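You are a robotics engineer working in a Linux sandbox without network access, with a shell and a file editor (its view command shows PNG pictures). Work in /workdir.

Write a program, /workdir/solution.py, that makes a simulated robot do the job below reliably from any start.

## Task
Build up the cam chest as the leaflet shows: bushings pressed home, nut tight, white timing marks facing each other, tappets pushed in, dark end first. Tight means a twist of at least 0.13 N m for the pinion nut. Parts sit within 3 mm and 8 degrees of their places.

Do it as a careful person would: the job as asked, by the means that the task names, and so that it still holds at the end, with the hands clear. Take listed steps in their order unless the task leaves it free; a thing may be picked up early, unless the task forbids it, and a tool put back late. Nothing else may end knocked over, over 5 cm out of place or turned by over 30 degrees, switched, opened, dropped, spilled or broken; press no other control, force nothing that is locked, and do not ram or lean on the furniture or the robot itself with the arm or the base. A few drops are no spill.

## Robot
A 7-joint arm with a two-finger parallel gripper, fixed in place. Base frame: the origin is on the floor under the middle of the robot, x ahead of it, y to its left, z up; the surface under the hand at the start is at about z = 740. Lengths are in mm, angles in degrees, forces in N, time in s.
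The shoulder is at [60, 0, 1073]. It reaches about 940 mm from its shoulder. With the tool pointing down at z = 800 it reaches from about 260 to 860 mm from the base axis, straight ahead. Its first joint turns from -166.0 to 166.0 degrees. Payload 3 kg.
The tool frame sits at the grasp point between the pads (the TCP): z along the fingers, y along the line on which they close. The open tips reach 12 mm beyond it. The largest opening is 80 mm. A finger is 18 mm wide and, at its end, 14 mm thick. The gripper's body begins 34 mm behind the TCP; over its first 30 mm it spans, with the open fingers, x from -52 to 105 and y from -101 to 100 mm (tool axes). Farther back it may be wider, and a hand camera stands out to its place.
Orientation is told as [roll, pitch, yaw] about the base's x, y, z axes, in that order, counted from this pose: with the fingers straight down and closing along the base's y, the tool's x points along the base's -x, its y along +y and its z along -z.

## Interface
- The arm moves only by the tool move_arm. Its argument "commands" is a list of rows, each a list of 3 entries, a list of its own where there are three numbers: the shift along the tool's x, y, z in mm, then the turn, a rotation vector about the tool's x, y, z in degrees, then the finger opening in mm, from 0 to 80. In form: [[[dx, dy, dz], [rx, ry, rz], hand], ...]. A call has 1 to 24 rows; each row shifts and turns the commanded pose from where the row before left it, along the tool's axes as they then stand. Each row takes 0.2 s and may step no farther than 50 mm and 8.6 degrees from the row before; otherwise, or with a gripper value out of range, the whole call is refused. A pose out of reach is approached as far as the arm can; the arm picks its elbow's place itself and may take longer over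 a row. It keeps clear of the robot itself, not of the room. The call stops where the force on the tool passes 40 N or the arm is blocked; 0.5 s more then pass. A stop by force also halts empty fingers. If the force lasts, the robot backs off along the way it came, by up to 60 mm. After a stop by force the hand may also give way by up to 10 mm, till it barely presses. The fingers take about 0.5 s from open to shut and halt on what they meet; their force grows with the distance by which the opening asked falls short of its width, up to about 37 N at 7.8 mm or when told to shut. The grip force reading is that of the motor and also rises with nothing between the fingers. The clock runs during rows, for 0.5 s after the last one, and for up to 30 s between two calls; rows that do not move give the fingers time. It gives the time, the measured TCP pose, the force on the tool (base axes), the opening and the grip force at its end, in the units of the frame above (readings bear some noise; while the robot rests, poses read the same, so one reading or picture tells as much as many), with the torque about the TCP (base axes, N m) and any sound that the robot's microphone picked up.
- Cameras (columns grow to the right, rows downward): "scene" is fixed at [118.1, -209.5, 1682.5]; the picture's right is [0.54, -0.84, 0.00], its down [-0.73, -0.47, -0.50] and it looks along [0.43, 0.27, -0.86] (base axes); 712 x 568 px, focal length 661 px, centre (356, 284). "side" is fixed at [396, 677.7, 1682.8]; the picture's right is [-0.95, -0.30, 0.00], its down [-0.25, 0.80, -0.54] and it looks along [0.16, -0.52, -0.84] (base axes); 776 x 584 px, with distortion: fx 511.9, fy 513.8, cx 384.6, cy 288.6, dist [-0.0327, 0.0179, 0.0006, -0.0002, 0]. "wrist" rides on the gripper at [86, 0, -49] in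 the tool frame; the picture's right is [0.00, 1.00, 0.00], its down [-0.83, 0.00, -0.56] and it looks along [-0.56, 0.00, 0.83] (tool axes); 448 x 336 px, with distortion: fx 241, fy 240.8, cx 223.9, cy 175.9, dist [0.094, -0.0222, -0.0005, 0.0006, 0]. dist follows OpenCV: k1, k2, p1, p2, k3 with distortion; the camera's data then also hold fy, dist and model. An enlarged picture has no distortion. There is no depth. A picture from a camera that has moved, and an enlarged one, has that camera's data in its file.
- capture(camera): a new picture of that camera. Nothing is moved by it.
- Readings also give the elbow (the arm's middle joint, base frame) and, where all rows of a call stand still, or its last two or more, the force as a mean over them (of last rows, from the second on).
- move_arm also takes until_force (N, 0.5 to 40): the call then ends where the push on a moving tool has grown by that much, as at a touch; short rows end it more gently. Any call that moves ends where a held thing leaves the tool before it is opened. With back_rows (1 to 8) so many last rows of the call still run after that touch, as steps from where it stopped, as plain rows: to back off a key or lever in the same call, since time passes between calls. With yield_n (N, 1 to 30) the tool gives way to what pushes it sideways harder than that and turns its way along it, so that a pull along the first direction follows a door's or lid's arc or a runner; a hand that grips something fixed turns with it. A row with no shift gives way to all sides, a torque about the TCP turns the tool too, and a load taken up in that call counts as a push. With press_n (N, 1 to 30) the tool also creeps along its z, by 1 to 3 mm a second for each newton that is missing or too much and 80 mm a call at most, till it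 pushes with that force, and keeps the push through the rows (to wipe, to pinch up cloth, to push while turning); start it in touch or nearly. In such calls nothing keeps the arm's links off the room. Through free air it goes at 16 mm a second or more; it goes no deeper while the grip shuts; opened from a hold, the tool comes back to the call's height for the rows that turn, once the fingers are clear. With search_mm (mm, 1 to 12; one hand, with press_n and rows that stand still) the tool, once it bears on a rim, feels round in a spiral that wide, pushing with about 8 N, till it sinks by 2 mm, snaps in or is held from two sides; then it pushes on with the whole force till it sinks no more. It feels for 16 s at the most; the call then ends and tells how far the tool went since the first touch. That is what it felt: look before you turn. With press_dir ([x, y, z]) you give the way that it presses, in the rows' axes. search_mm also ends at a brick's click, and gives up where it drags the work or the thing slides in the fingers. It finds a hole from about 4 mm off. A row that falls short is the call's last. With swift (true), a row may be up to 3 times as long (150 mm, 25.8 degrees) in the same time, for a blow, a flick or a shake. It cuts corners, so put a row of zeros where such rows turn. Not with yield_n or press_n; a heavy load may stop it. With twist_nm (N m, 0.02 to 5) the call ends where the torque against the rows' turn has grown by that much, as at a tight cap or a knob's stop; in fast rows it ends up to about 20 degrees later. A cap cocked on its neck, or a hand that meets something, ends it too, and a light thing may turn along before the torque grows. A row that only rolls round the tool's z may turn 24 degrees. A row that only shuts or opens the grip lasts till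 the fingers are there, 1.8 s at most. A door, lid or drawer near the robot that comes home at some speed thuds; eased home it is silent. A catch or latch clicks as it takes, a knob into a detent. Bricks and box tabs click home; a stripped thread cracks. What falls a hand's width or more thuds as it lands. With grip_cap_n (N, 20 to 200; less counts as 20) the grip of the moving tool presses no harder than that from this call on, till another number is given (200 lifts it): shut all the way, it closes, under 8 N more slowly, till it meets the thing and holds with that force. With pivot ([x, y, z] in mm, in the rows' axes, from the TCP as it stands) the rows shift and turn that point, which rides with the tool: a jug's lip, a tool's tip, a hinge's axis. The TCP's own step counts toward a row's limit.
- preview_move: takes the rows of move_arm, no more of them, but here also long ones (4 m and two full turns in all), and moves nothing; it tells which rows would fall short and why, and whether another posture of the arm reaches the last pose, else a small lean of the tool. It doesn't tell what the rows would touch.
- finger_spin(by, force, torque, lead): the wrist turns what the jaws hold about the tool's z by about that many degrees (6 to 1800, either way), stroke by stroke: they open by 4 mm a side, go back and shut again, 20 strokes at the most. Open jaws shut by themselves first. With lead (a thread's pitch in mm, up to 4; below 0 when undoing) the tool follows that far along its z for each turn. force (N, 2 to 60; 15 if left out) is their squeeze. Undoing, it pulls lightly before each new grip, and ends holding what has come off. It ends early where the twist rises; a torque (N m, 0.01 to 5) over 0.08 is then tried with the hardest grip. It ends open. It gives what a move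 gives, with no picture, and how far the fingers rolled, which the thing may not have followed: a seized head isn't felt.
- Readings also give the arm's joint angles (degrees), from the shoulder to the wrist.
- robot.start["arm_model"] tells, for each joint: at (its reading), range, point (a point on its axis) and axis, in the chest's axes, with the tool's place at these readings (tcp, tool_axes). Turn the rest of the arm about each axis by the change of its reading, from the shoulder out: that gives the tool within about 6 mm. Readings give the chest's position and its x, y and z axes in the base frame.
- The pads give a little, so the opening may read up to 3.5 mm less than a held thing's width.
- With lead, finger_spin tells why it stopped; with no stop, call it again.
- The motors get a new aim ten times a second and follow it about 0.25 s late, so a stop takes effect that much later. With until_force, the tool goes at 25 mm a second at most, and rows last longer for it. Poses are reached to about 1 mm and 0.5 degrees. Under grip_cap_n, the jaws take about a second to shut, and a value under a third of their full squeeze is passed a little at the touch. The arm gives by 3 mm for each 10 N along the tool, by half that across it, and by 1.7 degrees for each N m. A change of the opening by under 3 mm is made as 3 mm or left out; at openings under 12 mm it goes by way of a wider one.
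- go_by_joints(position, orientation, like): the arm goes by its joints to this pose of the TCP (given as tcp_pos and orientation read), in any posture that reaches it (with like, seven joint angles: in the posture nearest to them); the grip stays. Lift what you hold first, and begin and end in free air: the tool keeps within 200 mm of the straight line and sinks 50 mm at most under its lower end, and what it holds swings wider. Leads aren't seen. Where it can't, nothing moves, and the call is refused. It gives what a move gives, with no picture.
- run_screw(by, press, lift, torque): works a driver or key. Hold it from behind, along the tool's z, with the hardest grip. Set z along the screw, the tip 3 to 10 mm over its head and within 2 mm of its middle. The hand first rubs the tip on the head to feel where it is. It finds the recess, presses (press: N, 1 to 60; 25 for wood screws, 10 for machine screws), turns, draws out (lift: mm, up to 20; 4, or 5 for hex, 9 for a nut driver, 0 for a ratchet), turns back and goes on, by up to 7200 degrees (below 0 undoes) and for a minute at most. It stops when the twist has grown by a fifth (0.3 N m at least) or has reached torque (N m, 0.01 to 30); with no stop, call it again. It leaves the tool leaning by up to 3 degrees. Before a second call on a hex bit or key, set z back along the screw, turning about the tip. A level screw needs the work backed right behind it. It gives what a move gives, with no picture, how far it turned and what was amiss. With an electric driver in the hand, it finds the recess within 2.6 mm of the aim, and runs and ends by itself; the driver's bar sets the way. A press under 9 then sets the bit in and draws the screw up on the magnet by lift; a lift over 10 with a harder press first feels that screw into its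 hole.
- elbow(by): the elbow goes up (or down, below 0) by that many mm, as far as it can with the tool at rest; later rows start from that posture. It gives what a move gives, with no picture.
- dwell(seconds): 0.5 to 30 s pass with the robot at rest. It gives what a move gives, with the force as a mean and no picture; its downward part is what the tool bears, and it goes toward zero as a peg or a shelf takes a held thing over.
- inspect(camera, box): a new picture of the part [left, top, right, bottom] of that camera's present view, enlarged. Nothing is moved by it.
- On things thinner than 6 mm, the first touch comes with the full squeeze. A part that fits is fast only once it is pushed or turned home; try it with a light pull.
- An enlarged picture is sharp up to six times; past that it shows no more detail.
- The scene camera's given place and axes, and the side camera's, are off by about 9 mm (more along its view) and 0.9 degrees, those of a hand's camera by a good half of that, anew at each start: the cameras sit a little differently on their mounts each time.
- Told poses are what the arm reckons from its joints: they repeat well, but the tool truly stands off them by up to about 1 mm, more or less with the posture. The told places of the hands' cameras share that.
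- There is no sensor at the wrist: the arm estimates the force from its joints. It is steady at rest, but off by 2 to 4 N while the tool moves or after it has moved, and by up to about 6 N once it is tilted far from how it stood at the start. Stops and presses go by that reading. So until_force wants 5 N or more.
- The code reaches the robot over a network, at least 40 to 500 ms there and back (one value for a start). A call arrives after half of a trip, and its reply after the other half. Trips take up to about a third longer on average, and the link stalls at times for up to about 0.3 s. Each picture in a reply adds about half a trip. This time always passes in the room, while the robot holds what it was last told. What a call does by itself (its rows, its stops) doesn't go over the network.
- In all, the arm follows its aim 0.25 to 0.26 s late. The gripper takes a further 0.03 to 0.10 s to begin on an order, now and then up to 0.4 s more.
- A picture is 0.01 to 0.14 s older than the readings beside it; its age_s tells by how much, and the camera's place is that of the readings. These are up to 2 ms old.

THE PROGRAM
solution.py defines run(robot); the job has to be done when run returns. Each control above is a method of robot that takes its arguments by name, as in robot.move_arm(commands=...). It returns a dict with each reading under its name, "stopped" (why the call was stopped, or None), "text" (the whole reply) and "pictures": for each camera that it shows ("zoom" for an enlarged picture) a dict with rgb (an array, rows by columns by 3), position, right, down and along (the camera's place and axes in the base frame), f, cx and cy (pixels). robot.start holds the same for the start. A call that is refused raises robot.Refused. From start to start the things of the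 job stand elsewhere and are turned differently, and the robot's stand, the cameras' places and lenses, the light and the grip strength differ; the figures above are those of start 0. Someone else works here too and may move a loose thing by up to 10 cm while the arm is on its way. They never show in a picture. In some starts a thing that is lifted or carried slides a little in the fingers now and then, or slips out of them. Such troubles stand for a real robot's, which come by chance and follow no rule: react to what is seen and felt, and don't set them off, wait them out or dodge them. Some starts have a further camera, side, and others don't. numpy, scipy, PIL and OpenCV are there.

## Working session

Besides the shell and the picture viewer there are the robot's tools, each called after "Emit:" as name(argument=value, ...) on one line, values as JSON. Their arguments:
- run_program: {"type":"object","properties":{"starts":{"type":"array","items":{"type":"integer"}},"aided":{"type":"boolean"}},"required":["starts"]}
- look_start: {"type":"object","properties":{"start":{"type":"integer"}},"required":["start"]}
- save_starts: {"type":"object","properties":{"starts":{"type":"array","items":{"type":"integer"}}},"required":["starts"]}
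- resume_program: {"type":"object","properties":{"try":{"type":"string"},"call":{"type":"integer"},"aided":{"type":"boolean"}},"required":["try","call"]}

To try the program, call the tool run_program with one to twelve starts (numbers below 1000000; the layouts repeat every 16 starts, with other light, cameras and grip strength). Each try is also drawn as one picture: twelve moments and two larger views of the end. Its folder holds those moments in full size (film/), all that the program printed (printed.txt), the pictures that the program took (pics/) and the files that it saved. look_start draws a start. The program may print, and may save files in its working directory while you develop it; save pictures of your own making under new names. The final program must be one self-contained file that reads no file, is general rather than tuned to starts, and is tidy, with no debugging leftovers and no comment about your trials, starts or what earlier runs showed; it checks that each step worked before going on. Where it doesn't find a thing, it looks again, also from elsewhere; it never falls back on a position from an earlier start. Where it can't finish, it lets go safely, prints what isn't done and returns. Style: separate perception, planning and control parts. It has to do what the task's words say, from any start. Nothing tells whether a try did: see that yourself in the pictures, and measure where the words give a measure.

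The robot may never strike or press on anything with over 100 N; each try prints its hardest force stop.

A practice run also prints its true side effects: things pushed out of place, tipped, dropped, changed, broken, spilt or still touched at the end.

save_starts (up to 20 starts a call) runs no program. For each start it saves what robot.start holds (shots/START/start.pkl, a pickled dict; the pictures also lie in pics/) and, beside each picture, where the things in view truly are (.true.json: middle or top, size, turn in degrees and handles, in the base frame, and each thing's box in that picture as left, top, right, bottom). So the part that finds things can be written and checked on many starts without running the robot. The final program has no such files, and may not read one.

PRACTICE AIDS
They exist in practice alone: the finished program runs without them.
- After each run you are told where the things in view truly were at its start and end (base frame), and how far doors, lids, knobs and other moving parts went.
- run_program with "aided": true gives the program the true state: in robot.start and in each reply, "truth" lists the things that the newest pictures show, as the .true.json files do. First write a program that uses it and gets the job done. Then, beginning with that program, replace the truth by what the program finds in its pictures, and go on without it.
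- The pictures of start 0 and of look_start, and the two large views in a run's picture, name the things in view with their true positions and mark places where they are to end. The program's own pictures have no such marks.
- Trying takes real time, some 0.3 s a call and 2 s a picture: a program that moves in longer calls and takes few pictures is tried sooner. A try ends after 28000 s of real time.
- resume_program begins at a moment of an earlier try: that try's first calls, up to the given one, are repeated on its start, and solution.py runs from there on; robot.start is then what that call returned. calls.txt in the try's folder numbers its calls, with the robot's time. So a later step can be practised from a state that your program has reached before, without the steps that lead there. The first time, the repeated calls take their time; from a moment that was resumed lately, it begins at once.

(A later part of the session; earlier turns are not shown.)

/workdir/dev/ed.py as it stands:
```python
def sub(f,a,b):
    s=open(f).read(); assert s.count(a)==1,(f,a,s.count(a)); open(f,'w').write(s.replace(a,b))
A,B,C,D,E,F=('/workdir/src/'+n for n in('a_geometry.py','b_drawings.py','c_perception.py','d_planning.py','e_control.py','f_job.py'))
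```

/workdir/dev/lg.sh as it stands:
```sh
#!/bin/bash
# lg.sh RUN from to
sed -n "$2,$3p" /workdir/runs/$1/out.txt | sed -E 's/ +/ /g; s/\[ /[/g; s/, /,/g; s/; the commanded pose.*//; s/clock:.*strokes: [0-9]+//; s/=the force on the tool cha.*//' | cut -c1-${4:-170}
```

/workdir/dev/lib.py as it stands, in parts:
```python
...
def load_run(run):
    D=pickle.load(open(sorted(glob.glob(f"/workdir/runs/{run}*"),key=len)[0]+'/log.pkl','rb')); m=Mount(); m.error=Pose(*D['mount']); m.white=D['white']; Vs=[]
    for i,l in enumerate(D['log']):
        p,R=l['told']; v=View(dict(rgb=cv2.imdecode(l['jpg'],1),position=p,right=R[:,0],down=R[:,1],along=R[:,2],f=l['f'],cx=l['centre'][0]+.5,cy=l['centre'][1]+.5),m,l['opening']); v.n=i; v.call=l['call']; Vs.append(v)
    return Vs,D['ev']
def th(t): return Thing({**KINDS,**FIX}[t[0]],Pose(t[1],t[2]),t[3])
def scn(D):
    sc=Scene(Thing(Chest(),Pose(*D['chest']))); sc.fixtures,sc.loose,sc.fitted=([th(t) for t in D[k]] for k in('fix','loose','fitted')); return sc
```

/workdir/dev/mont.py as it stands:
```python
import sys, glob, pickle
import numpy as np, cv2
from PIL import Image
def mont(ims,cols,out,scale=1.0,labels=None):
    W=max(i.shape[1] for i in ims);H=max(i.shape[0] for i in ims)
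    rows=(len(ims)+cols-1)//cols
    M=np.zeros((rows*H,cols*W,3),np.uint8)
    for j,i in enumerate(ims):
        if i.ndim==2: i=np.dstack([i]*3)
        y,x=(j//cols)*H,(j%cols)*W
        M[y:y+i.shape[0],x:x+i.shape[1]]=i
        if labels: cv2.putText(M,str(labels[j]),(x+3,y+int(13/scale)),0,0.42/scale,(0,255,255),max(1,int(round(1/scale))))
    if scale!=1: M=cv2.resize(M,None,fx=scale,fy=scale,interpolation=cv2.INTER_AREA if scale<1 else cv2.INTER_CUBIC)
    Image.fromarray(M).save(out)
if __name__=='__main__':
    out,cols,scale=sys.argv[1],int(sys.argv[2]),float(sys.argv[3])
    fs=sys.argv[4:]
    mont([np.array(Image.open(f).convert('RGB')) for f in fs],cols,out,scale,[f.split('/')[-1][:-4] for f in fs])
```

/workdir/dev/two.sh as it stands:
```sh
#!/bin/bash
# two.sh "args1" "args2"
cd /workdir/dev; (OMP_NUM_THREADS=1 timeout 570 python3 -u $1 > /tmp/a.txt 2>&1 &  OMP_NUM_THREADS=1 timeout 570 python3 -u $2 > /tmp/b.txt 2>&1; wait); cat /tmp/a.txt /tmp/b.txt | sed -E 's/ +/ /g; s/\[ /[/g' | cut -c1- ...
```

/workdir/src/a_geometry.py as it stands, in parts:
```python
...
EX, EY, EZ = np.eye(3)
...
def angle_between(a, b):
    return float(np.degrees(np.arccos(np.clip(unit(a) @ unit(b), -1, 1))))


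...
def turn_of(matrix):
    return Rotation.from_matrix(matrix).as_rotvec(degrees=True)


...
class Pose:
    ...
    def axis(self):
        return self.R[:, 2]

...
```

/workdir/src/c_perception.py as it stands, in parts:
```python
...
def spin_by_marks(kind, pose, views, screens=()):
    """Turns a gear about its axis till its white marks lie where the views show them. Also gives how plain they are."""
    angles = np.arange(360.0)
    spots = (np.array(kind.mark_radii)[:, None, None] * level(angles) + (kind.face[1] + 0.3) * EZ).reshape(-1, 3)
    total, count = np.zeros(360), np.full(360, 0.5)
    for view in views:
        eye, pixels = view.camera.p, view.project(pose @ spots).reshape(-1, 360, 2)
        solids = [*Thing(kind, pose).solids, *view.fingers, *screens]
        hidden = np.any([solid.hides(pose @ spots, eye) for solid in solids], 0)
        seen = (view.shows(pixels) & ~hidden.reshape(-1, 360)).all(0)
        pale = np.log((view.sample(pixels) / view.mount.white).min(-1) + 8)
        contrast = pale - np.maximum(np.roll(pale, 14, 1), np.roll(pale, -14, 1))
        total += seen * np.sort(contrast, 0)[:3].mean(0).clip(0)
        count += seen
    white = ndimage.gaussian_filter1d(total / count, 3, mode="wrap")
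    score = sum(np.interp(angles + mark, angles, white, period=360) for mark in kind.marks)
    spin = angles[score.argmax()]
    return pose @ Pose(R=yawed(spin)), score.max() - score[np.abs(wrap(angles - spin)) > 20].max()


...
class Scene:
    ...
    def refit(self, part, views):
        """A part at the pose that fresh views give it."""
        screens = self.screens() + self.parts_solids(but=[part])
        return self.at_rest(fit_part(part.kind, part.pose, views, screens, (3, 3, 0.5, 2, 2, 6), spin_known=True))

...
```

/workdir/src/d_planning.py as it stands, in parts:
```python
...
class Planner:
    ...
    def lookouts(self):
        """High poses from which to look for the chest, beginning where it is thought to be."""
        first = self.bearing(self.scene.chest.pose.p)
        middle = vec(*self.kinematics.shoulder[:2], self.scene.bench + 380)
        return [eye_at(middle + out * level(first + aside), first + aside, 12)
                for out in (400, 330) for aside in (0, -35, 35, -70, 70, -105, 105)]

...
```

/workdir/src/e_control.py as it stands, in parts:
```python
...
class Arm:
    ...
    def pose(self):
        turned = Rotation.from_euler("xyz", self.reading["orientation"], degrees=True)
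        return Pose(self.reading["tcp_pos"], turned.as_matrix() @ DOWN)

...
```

```bash
cd /workdir/dev; python3 - <<'E'
from ed import *
sub(D,'(0, -35, 35, -70, 70, -105, 105)]','(0, -25, 25, -50, 50)]')
E
n=$(grep -n "STEP yellow cam" ../runs/017_start67/out.txt | cut -d: -f1); ./lg.sh 017_start67 $n $((n+75)) 140 | grep -v "^ #" ; echo; n=$(grep -n "STEP red cam" ../runs/017_start70/out.txt | cut -d: -f1); ./lg.sh 017_start70 $((n-8)) $((n+190)) 140 | grep -v "^ #" | head -32;  ./lg.sh 017_start70 $((n+17)) $((n+30)) 130
```

```text
STEP yellow cam gear cpu 160
 plan yell(-109,79,24 t59 0.54) 6s lee6 ('yellow cam gear','picktilt 10','lean 70','bite 9.5',('stage',array([-143.,446.,7.]),60))
 refit yellow cam gear [122] d [-0.28 -0.04 -0.11] [-0. -0.3 -0.3] sup 0.62
 refit yellow cam gear [123] d [-0.36 -0.39 -0.31] [0.1 -1. -0.5] sup 0.61
 refit yellow cam gear [122,123] d [-0.11 -0.17 -0.27] [-0.2 -0.6 -0.2] sup 0.61
 inhand yellow cam gear 124 at [-0.6 0. 3.1] d [-0.1 0. 0.3] [-0.1 -0.2 0.1] sup 0.57 | free [-0.6 0. 0.6] [-0.1 -0. 0. ] 0.56 14
 inhand yellow cam gear 125 at [-0.6 0.1 3. ] d [-0. 0.1 -0. ] [-0. 0.3 0.2] sup 0.63 | free [-0.2 0.1 0.1] [-0. 0.3 0.2] 0.62 14
 stock [126] 3 r0 1s yell(-170,430,24 t59 0.65) | doubt
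 plan yell(-170,430,24 t59 0.65) 0s lee6 ('yellow cam gear','picktilt 59','lean 0','bite 9.5','final')
 refit yellow cam gear [129] d [-0.67 -1.23 0.07] [-0.5 -0.1 0. ] sup 0.59
 refit yellow cam gear [130] d [-0.66 -1.78 -0.19] [0.1 -0.4 -0.1] sup 0.59
 refit yellow cam gear [129,130] d [-0.58 -1.54 -0.08] [-59.3 -34.2 40. ] sup 0.53
 inhand yellow cam gear 131 at [-1.8 0.1 3.5] d [-0.8 0.1 0.7] [-0.2 0. 0.2] sup 0.57 | free [-0.6 0.1 0.5] [-0.2 -0.1 0.2] 0.56 14
 inhand yellow cam gear 132 at [-1.8 0.1 3.7] d [-0. 0.1 0.2] [0.1 -0. 1.5] sup 0.59 | free [-0.1 0.1 0.3] [0.1 0. 1.4] 0.59 14
 inhand yellow cam gear 133 at [-1.7 0.2 3.5] d [0.1 0. -0.2] [0.1 -1.6 -0.6] sup 0.54 | free [0.1 0. -0.1] [0. -1.4 -0.7] 0.54 14
 HOME False yellow cam gear [134] [-0.03 -0.01 -0.19] [0.3 -0.1 -70.7] 0.73
 HOME False yellow cam gear [135,136,137] [-0.01 0.1 -0.04] [-0.1 -0.2 -70.5] 0.57
 plan yell(0,28,67 t0 0.57) 1s lee6 ('yellow cam gear','picktilt 0','lean 0','bite 9.5','final')
 refit yellow cam gear [138] d [-0.34 -0.18 0.1 ] [0.2 0.1 -0.1] sup 0.65
 refit yellow cam gear [139] d [-0.28 -0.47 0.22] [0.2 0.1 -0.1] sup 0.66
 refit yellow cam gear [138,139] d [-0.43 -0.31 0.34] [0.2 0.1 -0. ] sup 0.65
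 inhand yellow cam gear 140 at [0.3 0. 1.3] d [0. 0. -0.7] [0.2 -0.3 0. ] sup 0.65 | free [-0.1 0. -0.6] [0.1 -0.3 0. ] 0.64 14

 inhand yellow cam gear 134 at [-0. 0. 3.4] d [0. -0. 0.] [0. -0. 0.2] sup 0.61 | free [1.1 -0. -0.7] [-0. -0.6 0.3] 0.63 14
 inhand yellow cam gear 135 at [0. 0. 3.5] d [0. 0. 0.1] [-0. 0.3 0.3] sup 0.55 | free [1.2 -0. -0.9] [-0. -1.7 0.3] 0.58 14
 HOME True yellow cam gear [136] [0.05 0.06 0.13] [-0.2 0.1 -0.7] 0.63
STEP red cam gear cpu 167
 plan red (74,155,33 t35 0.51) 0s lee6 ('red cam gear','picktilt 35','lean 0','bite 9.5','final')
 refit red cam gear [137] d [0.1 -0.13 0.06] [0.5 0. -0.2] sup 0.58
 refit red cam gear [138] d [-0.02 -0.55 -0.19] [0.9 0.1 -0.4] sup 0.54
 refit red cam gear [137,138] d [-0.11 -0.26 -0.15] [0.7 0.1 -0.3] sup 0.53
 inhand red cam gear 139 at [-0.1 0. 2.8] d [0. 0. 0.] [0. 0. 0.] sup 0.12 | free [-3.4 0. 9.9] [-0.1 -44.4 -0.4] 0.23 98
 inhand red cam gear 140 at [-0.1 0. 2.8] d [0. 0. 0.] [0. 0. 0.] sup 0.27 | free [-7.8 0. 2.2] [0.1 33.4 -0.4] 0.30 98
 inhand red cam gear 141 at [-0.1 0. 2.8] d [0. 0. 0.] [0. 0. 0.] sup 0.22 | free [-8.5 -0.1 10.5] [0.2 -32.3 0.5] 0.30 98
 inhand red cam gear 142 at [-0.1 0. 2.8] d [0. 0. 0.] [0. 0. 0.] sup 0.20 | free [1. -0. 5.2] [0.1 -11. 0.2] 0.29 98
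 inhand red cam gear 143 at [-0.1 0. 2.8] d [0. 0. 0.] [0. 0. 0.] sup 0.27 | free [4.6 0.1 8.1] [0. -17.2 0.5] 0.28 98
 inhand red cam gear 144 at [-0.1 0. 2.8] d [0. 0. 0.] [0. 0. 0.] sup 0.20 | free [-9.1 -0.1 10.7] [0.3 -32.2 0.7] 0.31 98
 inhand red cam gear 145 at [-0.1 0. 2.8] d [0. 0. 0.] [0. 0. 0.] sup 0.21 | free [3. 0.1 7.4] [-0.6 -42.1 -1.1] 0.30 98
 inhand red cam gear 146 at [-0.1 0. 2.8] d [0. 0. 0.] [0. 0. 0.] sup 0.22 | free [-1.7 0.1 9.5] [-0.6 -30.9 -1.1] 0.31 98
 inhand red cam gear 147 at [-0.1 0. 2.8] d [0. 0. 0.] [0. 0. 0.] sup 0.18 | free [-9.2 -0.1 10.4] [0.3 -33. 0.7] 0.31 98
red cam gear: the red cam gear doesn't go in
 inhand red cam gear 148 at [-0.1 0. 2.8] d [0. 0. 0.] [0. 0. 0.] sup 0.14 | free [-6.9 0.4 12.1] [-0.5 -13.3 -2. ] 0.32 98
 inhand red cam gear 149 at [-0.1 0. 2.8] d [0. 0. 0.] [0. 0. 0.] sup 0.17 | free [-2.6 0.1 9.9] [-0.4 -30.3 -0.8] 0.27 98
 stock [150] 3 r0 1s red (-171,417,24 t59 0.49) | doubt
 plan red (-171,417,24 t59 0.49) 0s lee6 ('red cam gear','picktilt 59','lean 0','bite 9.5','final')
 refit red cam gear [153] d [-0.48 0.01 -0.07] [-0.1 -0.1 -0.3] sup 0.49
 refit red cam gear [154] d [-0.57 -0.17 -0.22] [-0.3 -0.4 -0.1] sup 0.54
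 refit red cam gear [153,154] d [-0.42 -0.08 -0.19] [-0.3 -0.3 0. ] sup 0.52
 inhand red cam gear 155 at [-1.1 0. 3.5] d [-1. 0. 0.9] [0.1 -0.1 -0.1] sup 0.63 | free [-1.3 -0. 1.3] [0.1 0. -0.1] 0.66 14
 inhand red cam gear 156 at [-1. 0. 3.5] d [0.1 0. 0. ] [0.1 -0.2 0. ] sup 0.62 | free [1.2 -0. -0.7] [0.1 -0.8 0. ] 0.64 14
 inhand red cam gear 157 at [-1. 0. 3.5] d [0.1 0. -0.1] [0. -0.5 0. ] sup 0.60 | free [1.3 0. -0.9] [-0. -1.3 -0. ] 0.61 14
 HOME True red cam gear [158] [0.08 0.02 -0.09] [-0.1 0.3 -0.5] 0.69
STEP green cam gear cpu 197
 plan gree(-184,54,36 t0 0.56) 1s lee6 ('green cam gear','picktilt 0','lean 0','bite 9.5','final')
 refit green cam gear [159] d [-0.07 -0.26 0. ] [0. 0. -0.1] sup 0.65
 #345 677s slide_in/ease_in [425.1 -426.2 861.5] e [-0.2 -0.5 -0.3] F [0.1,0.0,0.2] op 15.1 37.1 
 #346 679s slide_in/ease_in/feel [7] [425.9 -425.7 859.8] e [0.6 -0. 22.8] F [-0.4,-1.2,0.3] op 15.1 37.1 stopped in row 6
 #347 680s slide_in/ease_in [425.5 -425.6 861.4] e [0.2 0.1 -0.4] F [-0.2,-0.3,-0.7] op 15.1 37.2 
 #348 681s slide_in/ease_in/feel [7] [425.9 -426. 859.7] e [0.6 -0.3 22.7] F [0.3,0.4,-0.2] op 15.1 37.4 stopped in row 6
 #349 682s slide_in/ease_in [426. -425.6 861.6] e [0.7 0.1 -0.1] F [-0.7,0.4,-0.6] op 15.1 37.3 
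 #350 684s slide_in/ease_in/feel [7] [426.3 -426. 859.5] e [1. -0.3 22.5] F [-0.3,0.5,0.4] op 15.1 37.4 stopped in row 6
 #351 685s slide_in/ease_in [425.8 -426. 861.6] e [-0.1 0.3 0.1] F [0.0,-0.8,-2.7] op 15.1 36.9 
 #352 687s slide_in/ease_in/feel [7] [426.7 -426.8 859.7] e [0.8 -0.5 22.7] F [-0.8,0.1,-0.3] op 15.1 37.2 stopped in row 6
 #353 688s slide_in/ease_in [425. -424.8 861.3] e [0.3 0.3 -0.4] F [-1.9,-0.2,-1.5] op 15.1 37.0 
 #354 689s slide_in/ease_in/feel [7] [424.8 -424.9 859.8] e [0.1 0.2 22.8] F [-1.1,0.3,-0.7] op 15.1 36.9 stopped in row 5
 #355 690s slide_in/ease_in [425.9 -424.6 861.5] e [0. 0.5 -0.3] F [0.0,-0.2,-1.3] op 15.1 37.2 
 #356 692s slide_in/ease_in/feel [7] [426.6 -425.7 859.7] e [0.7 -0.6 22.7] F [-0.1,-0.5,0.4] op 15.1 37.2 stopped in row 6
 #357 693s slide_in/ease_in [425.5 -426.5 861.2] e [0.8 -0.2 -0.5] F [-0.2,-1.4,-1.5] op 15.1 37.3 
 #358 695s slide_in/ease_in/feel [7] [425. -426.2 860.4] e [0.3 0.1 23.4] F [-0.1,0.5,-0.5] op 15.1 36.8 stopped in row 5
```

```bash
cd /workdir/dev; python3 mont.py /tmp/v.png 3 0.62 ../runs/017_start67/ov/{129,130}_refit.jpg ../runs/017_start70/ov/{138_refit,139_hand,140_hand,141_hand}.jpg;  n=$(grep -n "STEP red cam" ../runs/017_start70/out.txt | cut -d: -f1); ./lg.sh 017_start70 $((n+8)) $((n+12)) 130
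```

```text
 #336 657s pick/set_opening [507.7 -423.6 797.9] e [-0.1 0.4 0.5] F [-2.0,-1.7,2.6] op 15.7 36.9 
 #337 658s pick [508.4 -422.9 819.3] e [0.6 1. -0.2] F [-1.1,-1.4,-2.1] op 15.1 36.7 
 #338 660s slide_in/offer/carry [508. -423.2 895.1] e [0. 0.5 -0.1] F [0.3,-0.9,-1.9] op 15.1 36.6 
 inhand red cam gear 139 at [-0.1 0. 2.8] d [0. 0. 0.] [0. 0. 0.] sup 0.12 | free [-3.4 0. 9.9] [-0.1 -44.4 -0.4] 0.23 98
 #340 670s slide_in/offer/carry/travel [425.2 -426. 895.3] e [-0.1 -0.3 0.1] F [0.4,0.1,-2.5] op 15.1 37.0 
```

View /tmp/v.png

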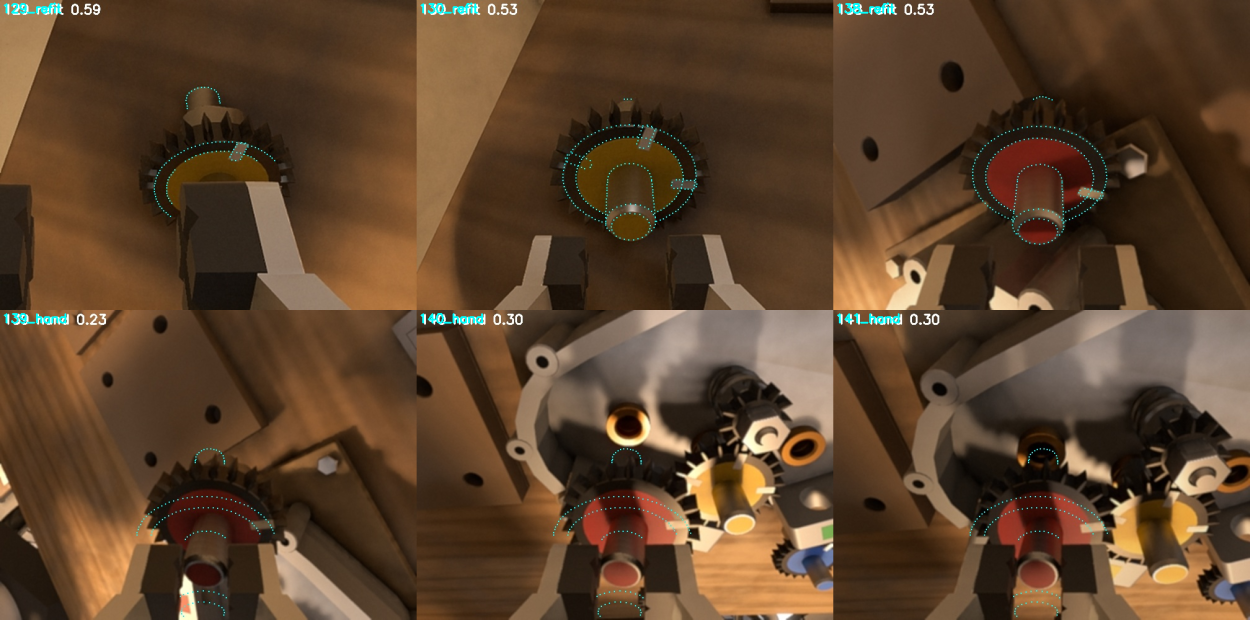

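```bash
cd /workdir/dev; python3 - <<'E'
from ed import *
sub(C,'''    score = sum(np.interp(angles + mark, angles, white, period=360) for mark in kind.marks)
''','''    evidence = white - 0.25 * white.max() * (1 - 0.5 / count)
    score = sum(np.interp(angles + mark, angles, evidence, period=360) for mark in kind.marks)
''')
E
cat > t46.py <<'E'
# replay two-view refits of marked parts; report spin changes
from lib import *
cv2.setNumThreads(1); n=0; cl={}
R=[r for r in sorted(glob.glob('../runs/01[4-9]_*')) if os.path.exists(r+'/log.pkl')]
for r in R[int(sys.argv[1])%2::2]:
    Vs,E=load_run(os.path.basename(r))
    for e in E:
        if e['ev']=='refit' and len(e['views'])==2 and (p:=th(e['part'])).kind.marks and p.pose.axis[2]>0:
            sc=scn(e['scene']); V=[Vs[i] for i in e['views']]; q=sc.refit(p,V); n+=1; d=turn_of(p.pose.R.T@q.pose.R)[2]
            s,c=spin_by_marks(p.kind,q.pose,V); d2=turn_of(q.pose.R.T@s.R)[2]
            if q.support>.33 and (abs(d)>6 or abs(d2)>6 or c<.1): print(r[-2:],e['views'],p.kind.name[:4],'t%d'%angle_between(p.pose.axis,EZ),'change %d marks say %d clarity %.2f sup %.2f'%(d,d2,c,q.support))
print(n)
E
./two.sh "t46.py 0" "t46.py 1"; n=$(grep -n "STEP red shim" ../runs/017_start73/out.txt | cut -d: -f1); ./lg.sh 017_start73 $n $((n+190)) 140 | grep "plan\|stock\|STEP\|left the" | cut -c1-120; grep -n "passe" ../runs/017_start74/out.txt | head -3 | cut -c1-250; cat why.py t40.py
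```

```text
45 [247, 248] yell t59 change 0 marks say 4 clarity 0.02 sup 0.48
50 [163, 164] pini t89 change 0 marks say -60 clarity 0.00 sup 0.43
50 [172, 173] pini t0 change 0 marks say 0 clarity 0.00 sup 0.47
50 [188, 189] pini t0 change 98 marks say -1 clarity 0.11 sup 0.51
50 [208, 209] pini t0 change 163 marks say 97 clarity 0.00 sup 0.55
50 [220, 221] pini t0 change 0 marks say -87 clarity 0.00 sup 0.64
50 [236, 237] pini t0 change 0 marks say 175 clarity 0.01 sup 0.51
50 [254, 255] pini t0 change -97 marks say 3 clarity 0.01 sup 0.56
50 [260, 261] pini t0 change 0 marks say 165 clarity 0.10 sup 0.57
50 [276, 277] pini t0 change 0 marks say -1 clarity 0.01 sup 0.53
50 [292, 293] pini t0 change 0 marks say -40 clarity 0.08 sup 0.45
53 [179, 180] pini t0 change 0 marks say -66 clarity 0.04 sup 0.62
53 [195, 196] pini t0 change 0 marks say 130 clarity 0.01 sup 0.60
53 [212, 213] pini t0 change 0 marks say 161 clarity 0.08 sup 0.59
53 [221, 222] pini t0 change -65 marks say -10 clarity 0.04 sup 0.61
53 [237, 238] pini t0 change 0 marks say 1 clarity 0.08 sup 0.51
53 [253, 254] pini t0 change 0 marks say 31 clarity 0.10 sup 0.47
53 [285, 286] pini t0 change 163 marks say -1 clarity 0.04 sup 0.53
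53 [303, 304] pini t0 change 0 marks say -96 clarity 0.06 sup 0.56
53 [319, 320] pini t0 change -32 marks say 1 clarity 0.02 sup 0.56
53 [335, 336] pini t0 change 0 marks say -165 clarity 0.02 sup 0.58
53 [344, 345] pini t0 change 0 marks say -10 clarity 0.04 sup 0.62
122
33 [167, 168] gree t0 change 0 marks say -158 clarity 0.00 sup 0.64
33 [178, 179] blue t59 change 0 marks say -83 clarity 0.00 sup 0.61
44 [205, 207] pini t0 change 0 marks say -88 clarity 0.03 sup 0.42
49 [118, 119] pini t0 change 0 marks say 1 clarity 0.05 sup 0.52
49 [134, 135] pini t0 change 32 marks say 3 clarity 0.04 sup 0.49
49 [150, 151] pini t0 change 0 marks say -67 clarity 0.02 sup 0.56
49 [168, 169] pini t0 change 0 marks say 36 clarity 0.18 sup 0.52
49 [184, 185] pini t0 change 0 marks say -32 clarity 0.01 sup 0.52
49 [200, 201] pini t0 change 0 marks say -103 clarity 0.02 sup 0.45
49 [216, 217] pini t0 change 0 marks say -131 clarity 0.00 sup 0.44
49 [232, 233] pini t0 change 0 marks say -136 clarity 0.06 sup 0.43
49 [248, 249] pini t0 change 0 marks say -139 clarity 0.09 sup 0.49
49 [264, 265] pini t0 change 33 marks say 0 clarity 0.07 sup 0.53
49 [270, 271] pini t0 change 0 marks say 0 clarity 0.04 sup 0.50
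49 [314, 315] blue t61 change -169 marks say 0 clarity 0.67 sup 0.54
127
STEP red shim cpu 360
 plan shim(36,-205,17 t0 0.62) 1s lee6 ('shim','picktilt 0','lean 0','bite 0.5','final')
red shim: the arm was stopped: stopped in row 3: the held thing left the tool
 stock [255] 3 r0 1s shim(37,-174,5 t18 0.50) | doubt
 plan shim(36,-251,17 t0 0.64) 1s lee6 ('shim','picktilt 0','lean 0','bite 0.5','final')
red shim: the arm was stopped: stopped in row 2: the held thing left the tool
 stock [260] 3 r0 1s shim(36,-251,17 t0 0.64) | doubt
 plan shim(36,-251,17 t0 0.64) 1s lee6 ('shim','picktilt 0','lean 0','bite 0.5','final')
STEP yellow shim cpu 369
 plan shim(36,-297,17 t0 0.63) 1s lee6 ('shim','picktilt 0','lean 0','bite 4.0','final')
STEP green shim cpu 372
 plan shim(36,-343,17 t0 0.62) 1s lee6 ('shim','picktilt 0','lean 0','bite 4.0','final')
STEP blue shim cpu 375
 plan shim(37,-174,5 t18 0.50) 35s lee6 ('DRAG',21,array([88.,16.,-0.]))
 stock [282] 3 r0 1s shim(57,-171,1 t0 0.58) | doubt
 plan None 33s lee3 None
 stock [285] 3 r0 1s shim(57,-171,1 t0 0.57) | doubt
 plan None 33s lee3 None
76:    #144 176s press_bushing/feel [30] [579.8  -2.  800.4] e [ 0.3 -0.  17. ] F [-0.5, 0.0, 1.0] op 12.0 0.0 heard=snap stops so far=1, the hardest at 40 N stopped in row 15=the force on the tool passed its limit at 40 N (the readings are from afte
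from lib import *
from collections import Counter
K=Kinematics(pickle.load(open('/workdir/shots/1/start.pkl','rb')))
def case(i):
    run,name,s=pickle.load(open('cases.pkl','rb'))[i]; sc=scn(s); cp=sc.chest.pose; st=[s for s in leaflet_steps(cp) if s.name==name][0]
    p=min(sc.loose_ones(st.kind),key=lambda p:norm(p.middle-cp.p)); return sc,st,p,Planner(K,sc),Obstacles(sc.solids(but=[p]))
def why(P,tool,opening,ob):
    if tool.axis[2]>-.4 or K.is_too_far(tool): return 'far'
    f,b=tool@finger_points(opening),tool@BODY_POINTS
    if f[:,2].min()<P.scene.bench+.7 or b[:,2].min()<P.scene.bench+6: return 'bench'
    if (ob.gaps(f)<1).any(): return 'fing'
    if (ob.gaps(b)<6).any(): return 'body%d'%ob.gaps(b).min()
    a=K.solve(P.hover(tool)); j=K.solve(tool,a)
    if min(K.margin(a),K.margin(j))<3: return 'ik'
    if P.arm_gap(j,ob)<0: return 'arm'
    if not P.can_rise(tool,a): return 'rise'
    return 'ok'
if __name__=='__main__':
  for i in map(int,sys.argv[1:]):
    sc,st,p,P,ob=case(i); g=GRIPS[p.kind][0]; cp=sc.chest.pose
    print(i,p.kind.name,'z %.1f'%(p.pose.p[2]-sc.bench),'leaflet',cp.local(sc.fixtures[0].pose.p).round(),Counter(why(P,g.tool_on(p,s,-angle_between(p.pose.axis,EZ),g.bites[1]),g.opening,ob) for s in range(0,360,10)))
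    t=time.time(); T=P.touches(p,ob); print('   touches',len(T),[round(c,1) for c,_ in T[:3]],'%.0fs'%(time.time()-t))
# collect failed plans into cases.pkl and draw height maps
from lib import *
def cases():
    out=[]
    for run in sorted(glob.glob('/workdir/runs/01[5-9]*')+glob.glob('/workdir/runs/0[2-9]*')):
        if not os.path.exists(run+'/log.pkl'): continue
        D=pickle.load(open(f'{run}/log.pkl','rb')); E=[e for e in D['ev'] if e['ev']=='plan']; name=None; L=[]; seen=set()
        for l in open(f'{run}/out.txt'):
            if l.startswith('STEP'): name=l[5:].split(' cpu')[0]
            if l.startswith('  plan'): L.append([name,'None' in l])
            if l.startswith('GAVE') and 'too often' in l: L[-1][1]=True
        for e,(name,bad) in zip(E,L):
            sc=scn(e['scene']); st=[s for s in leaflet_steps(sc.chest.pose) if s.name==name][0]
            if bad and sc.loose_ones(st.kind) and name not in seen: seen.add(name); out.append((os.path.basename(run),name,e['scene']))
    return out
C=cases(); pickle.dump(C,open('cases.pkl','wb')); ims=[]
for i,(run,name,s) in enumerate(C):
    sc=scn(s); cp=sc.chest.pose; st=[s for s in leaflet_steps(cp) if s.name==name][0]; p=min(sc.loose_ones(st.kind),key=lambda p:norm(p.middle-cp.p)); c=cp.local(p.middle)
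    ob=Obstacles(sc.solids(but=[p])); g=np.arange(110,-110,-2.); P=np.stack(np.meshgrid(c[0]+g,c[1]+g,0,indexing='ij'),-1).reshape(-1,3); H=np.zeros(len(P)); near=ob.distances(p.middle[None])[:,0]<170
    for z in (4,10,14,20,30,39,45,60,70,78,90,100): H[(ob.distances(cp@(P+z*EZ),near)==0).any(0)]=z+15
    im=cv2.resize(cv2.applyColorMap((H.reshape(len(g),-1)*2.2).astype(np.uint8),cv2.COLORMAP_TURBO)[...,::-1].copy(),None,fx=3,fy=3,interpolation=0); cv2.circle(im,(166,166),int(p.kind.radius*1.5),(255,255,255),2); cv2.putText(im,'%d %s %s'%(i,run[-2:],name),(3,16),0,.55,(255,255,255),2); ims.append(im)
mont(ims,3,'/tmp/v.png',1)
```

```bash
cd /workdir; ls; ls dev; wc -l src/*
```

```text
build.sh
dev
pics
runs
shots
solution.py
src
start0
a.py
ba.pkl
bak
base0.py
cal.pkl
cases.pkl
ctl0.py
dbg.py
dr.sh
drop.py
e.py
ed.py
go_on.py
lg.sh
lib.py
lint.py
m1.py
m10.py
m2.py
m3.py
m4.py
m5.py
m6.py
m7.py
m8.py
m9.py
meas.py
mont.py
moves0.pkl
moves1.pkl
moves10.pkl
moves11.pkl
moves12.pkl
moves13.pkl
moves14.pkl
moves15.pkl
moves2.pkl
moves3.pkl
moves4.pkl
moves5.pkl
moves6.pkl
moves7.pkl
moves8.pkl
moves9.pkl
par5.pkl
scene0.pkl
scene1.pkl
scene10.pkl
scene11.pkl
scene12.pkl
scene13.pkl
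scene14.pkl
scene15.pkl
scene2.pkl
scene3.pkl
scene4.pkl
scene5.pkl
scene6.pkl
scene7.pkl
scene8.pkl
scene9.pkl
show.py
sum.sh
t1.py
t10.py
t11.py
t12.py
t13.py
t14.py
t15.py
t16.py
t17.py
t18.py
t19.py
t2.py
t20.py
t21.py
t22.py
t23.py
t24.py
t25.py
t26.py
t27.py
t28.py
t29.py
t3.py
t30.py
t31.py
t32.py
t33.py
t34.py
t35.py
t36.py
t37.py
t38.py
t39.py
t4.py
t40.py
t41.py
t42.py
t43.py
t44.py
t45.py
t46.py
t5.py
t6.py
t7.py
t8.py
t9.py
two.sh
v1.py
v2.py
v3.py
v4.py
v5.py
v6.py
v7.py
why.py
x0.py
x_1.py
x_shim.py
x_survey.py
   175 src/a_geometry.py
   349 src/b_drawings.py
   656 src/c_perception.py
   542 src/d_planning.py
   498 src/e_control.py
    69 src/f_job.py
  2289 total
```

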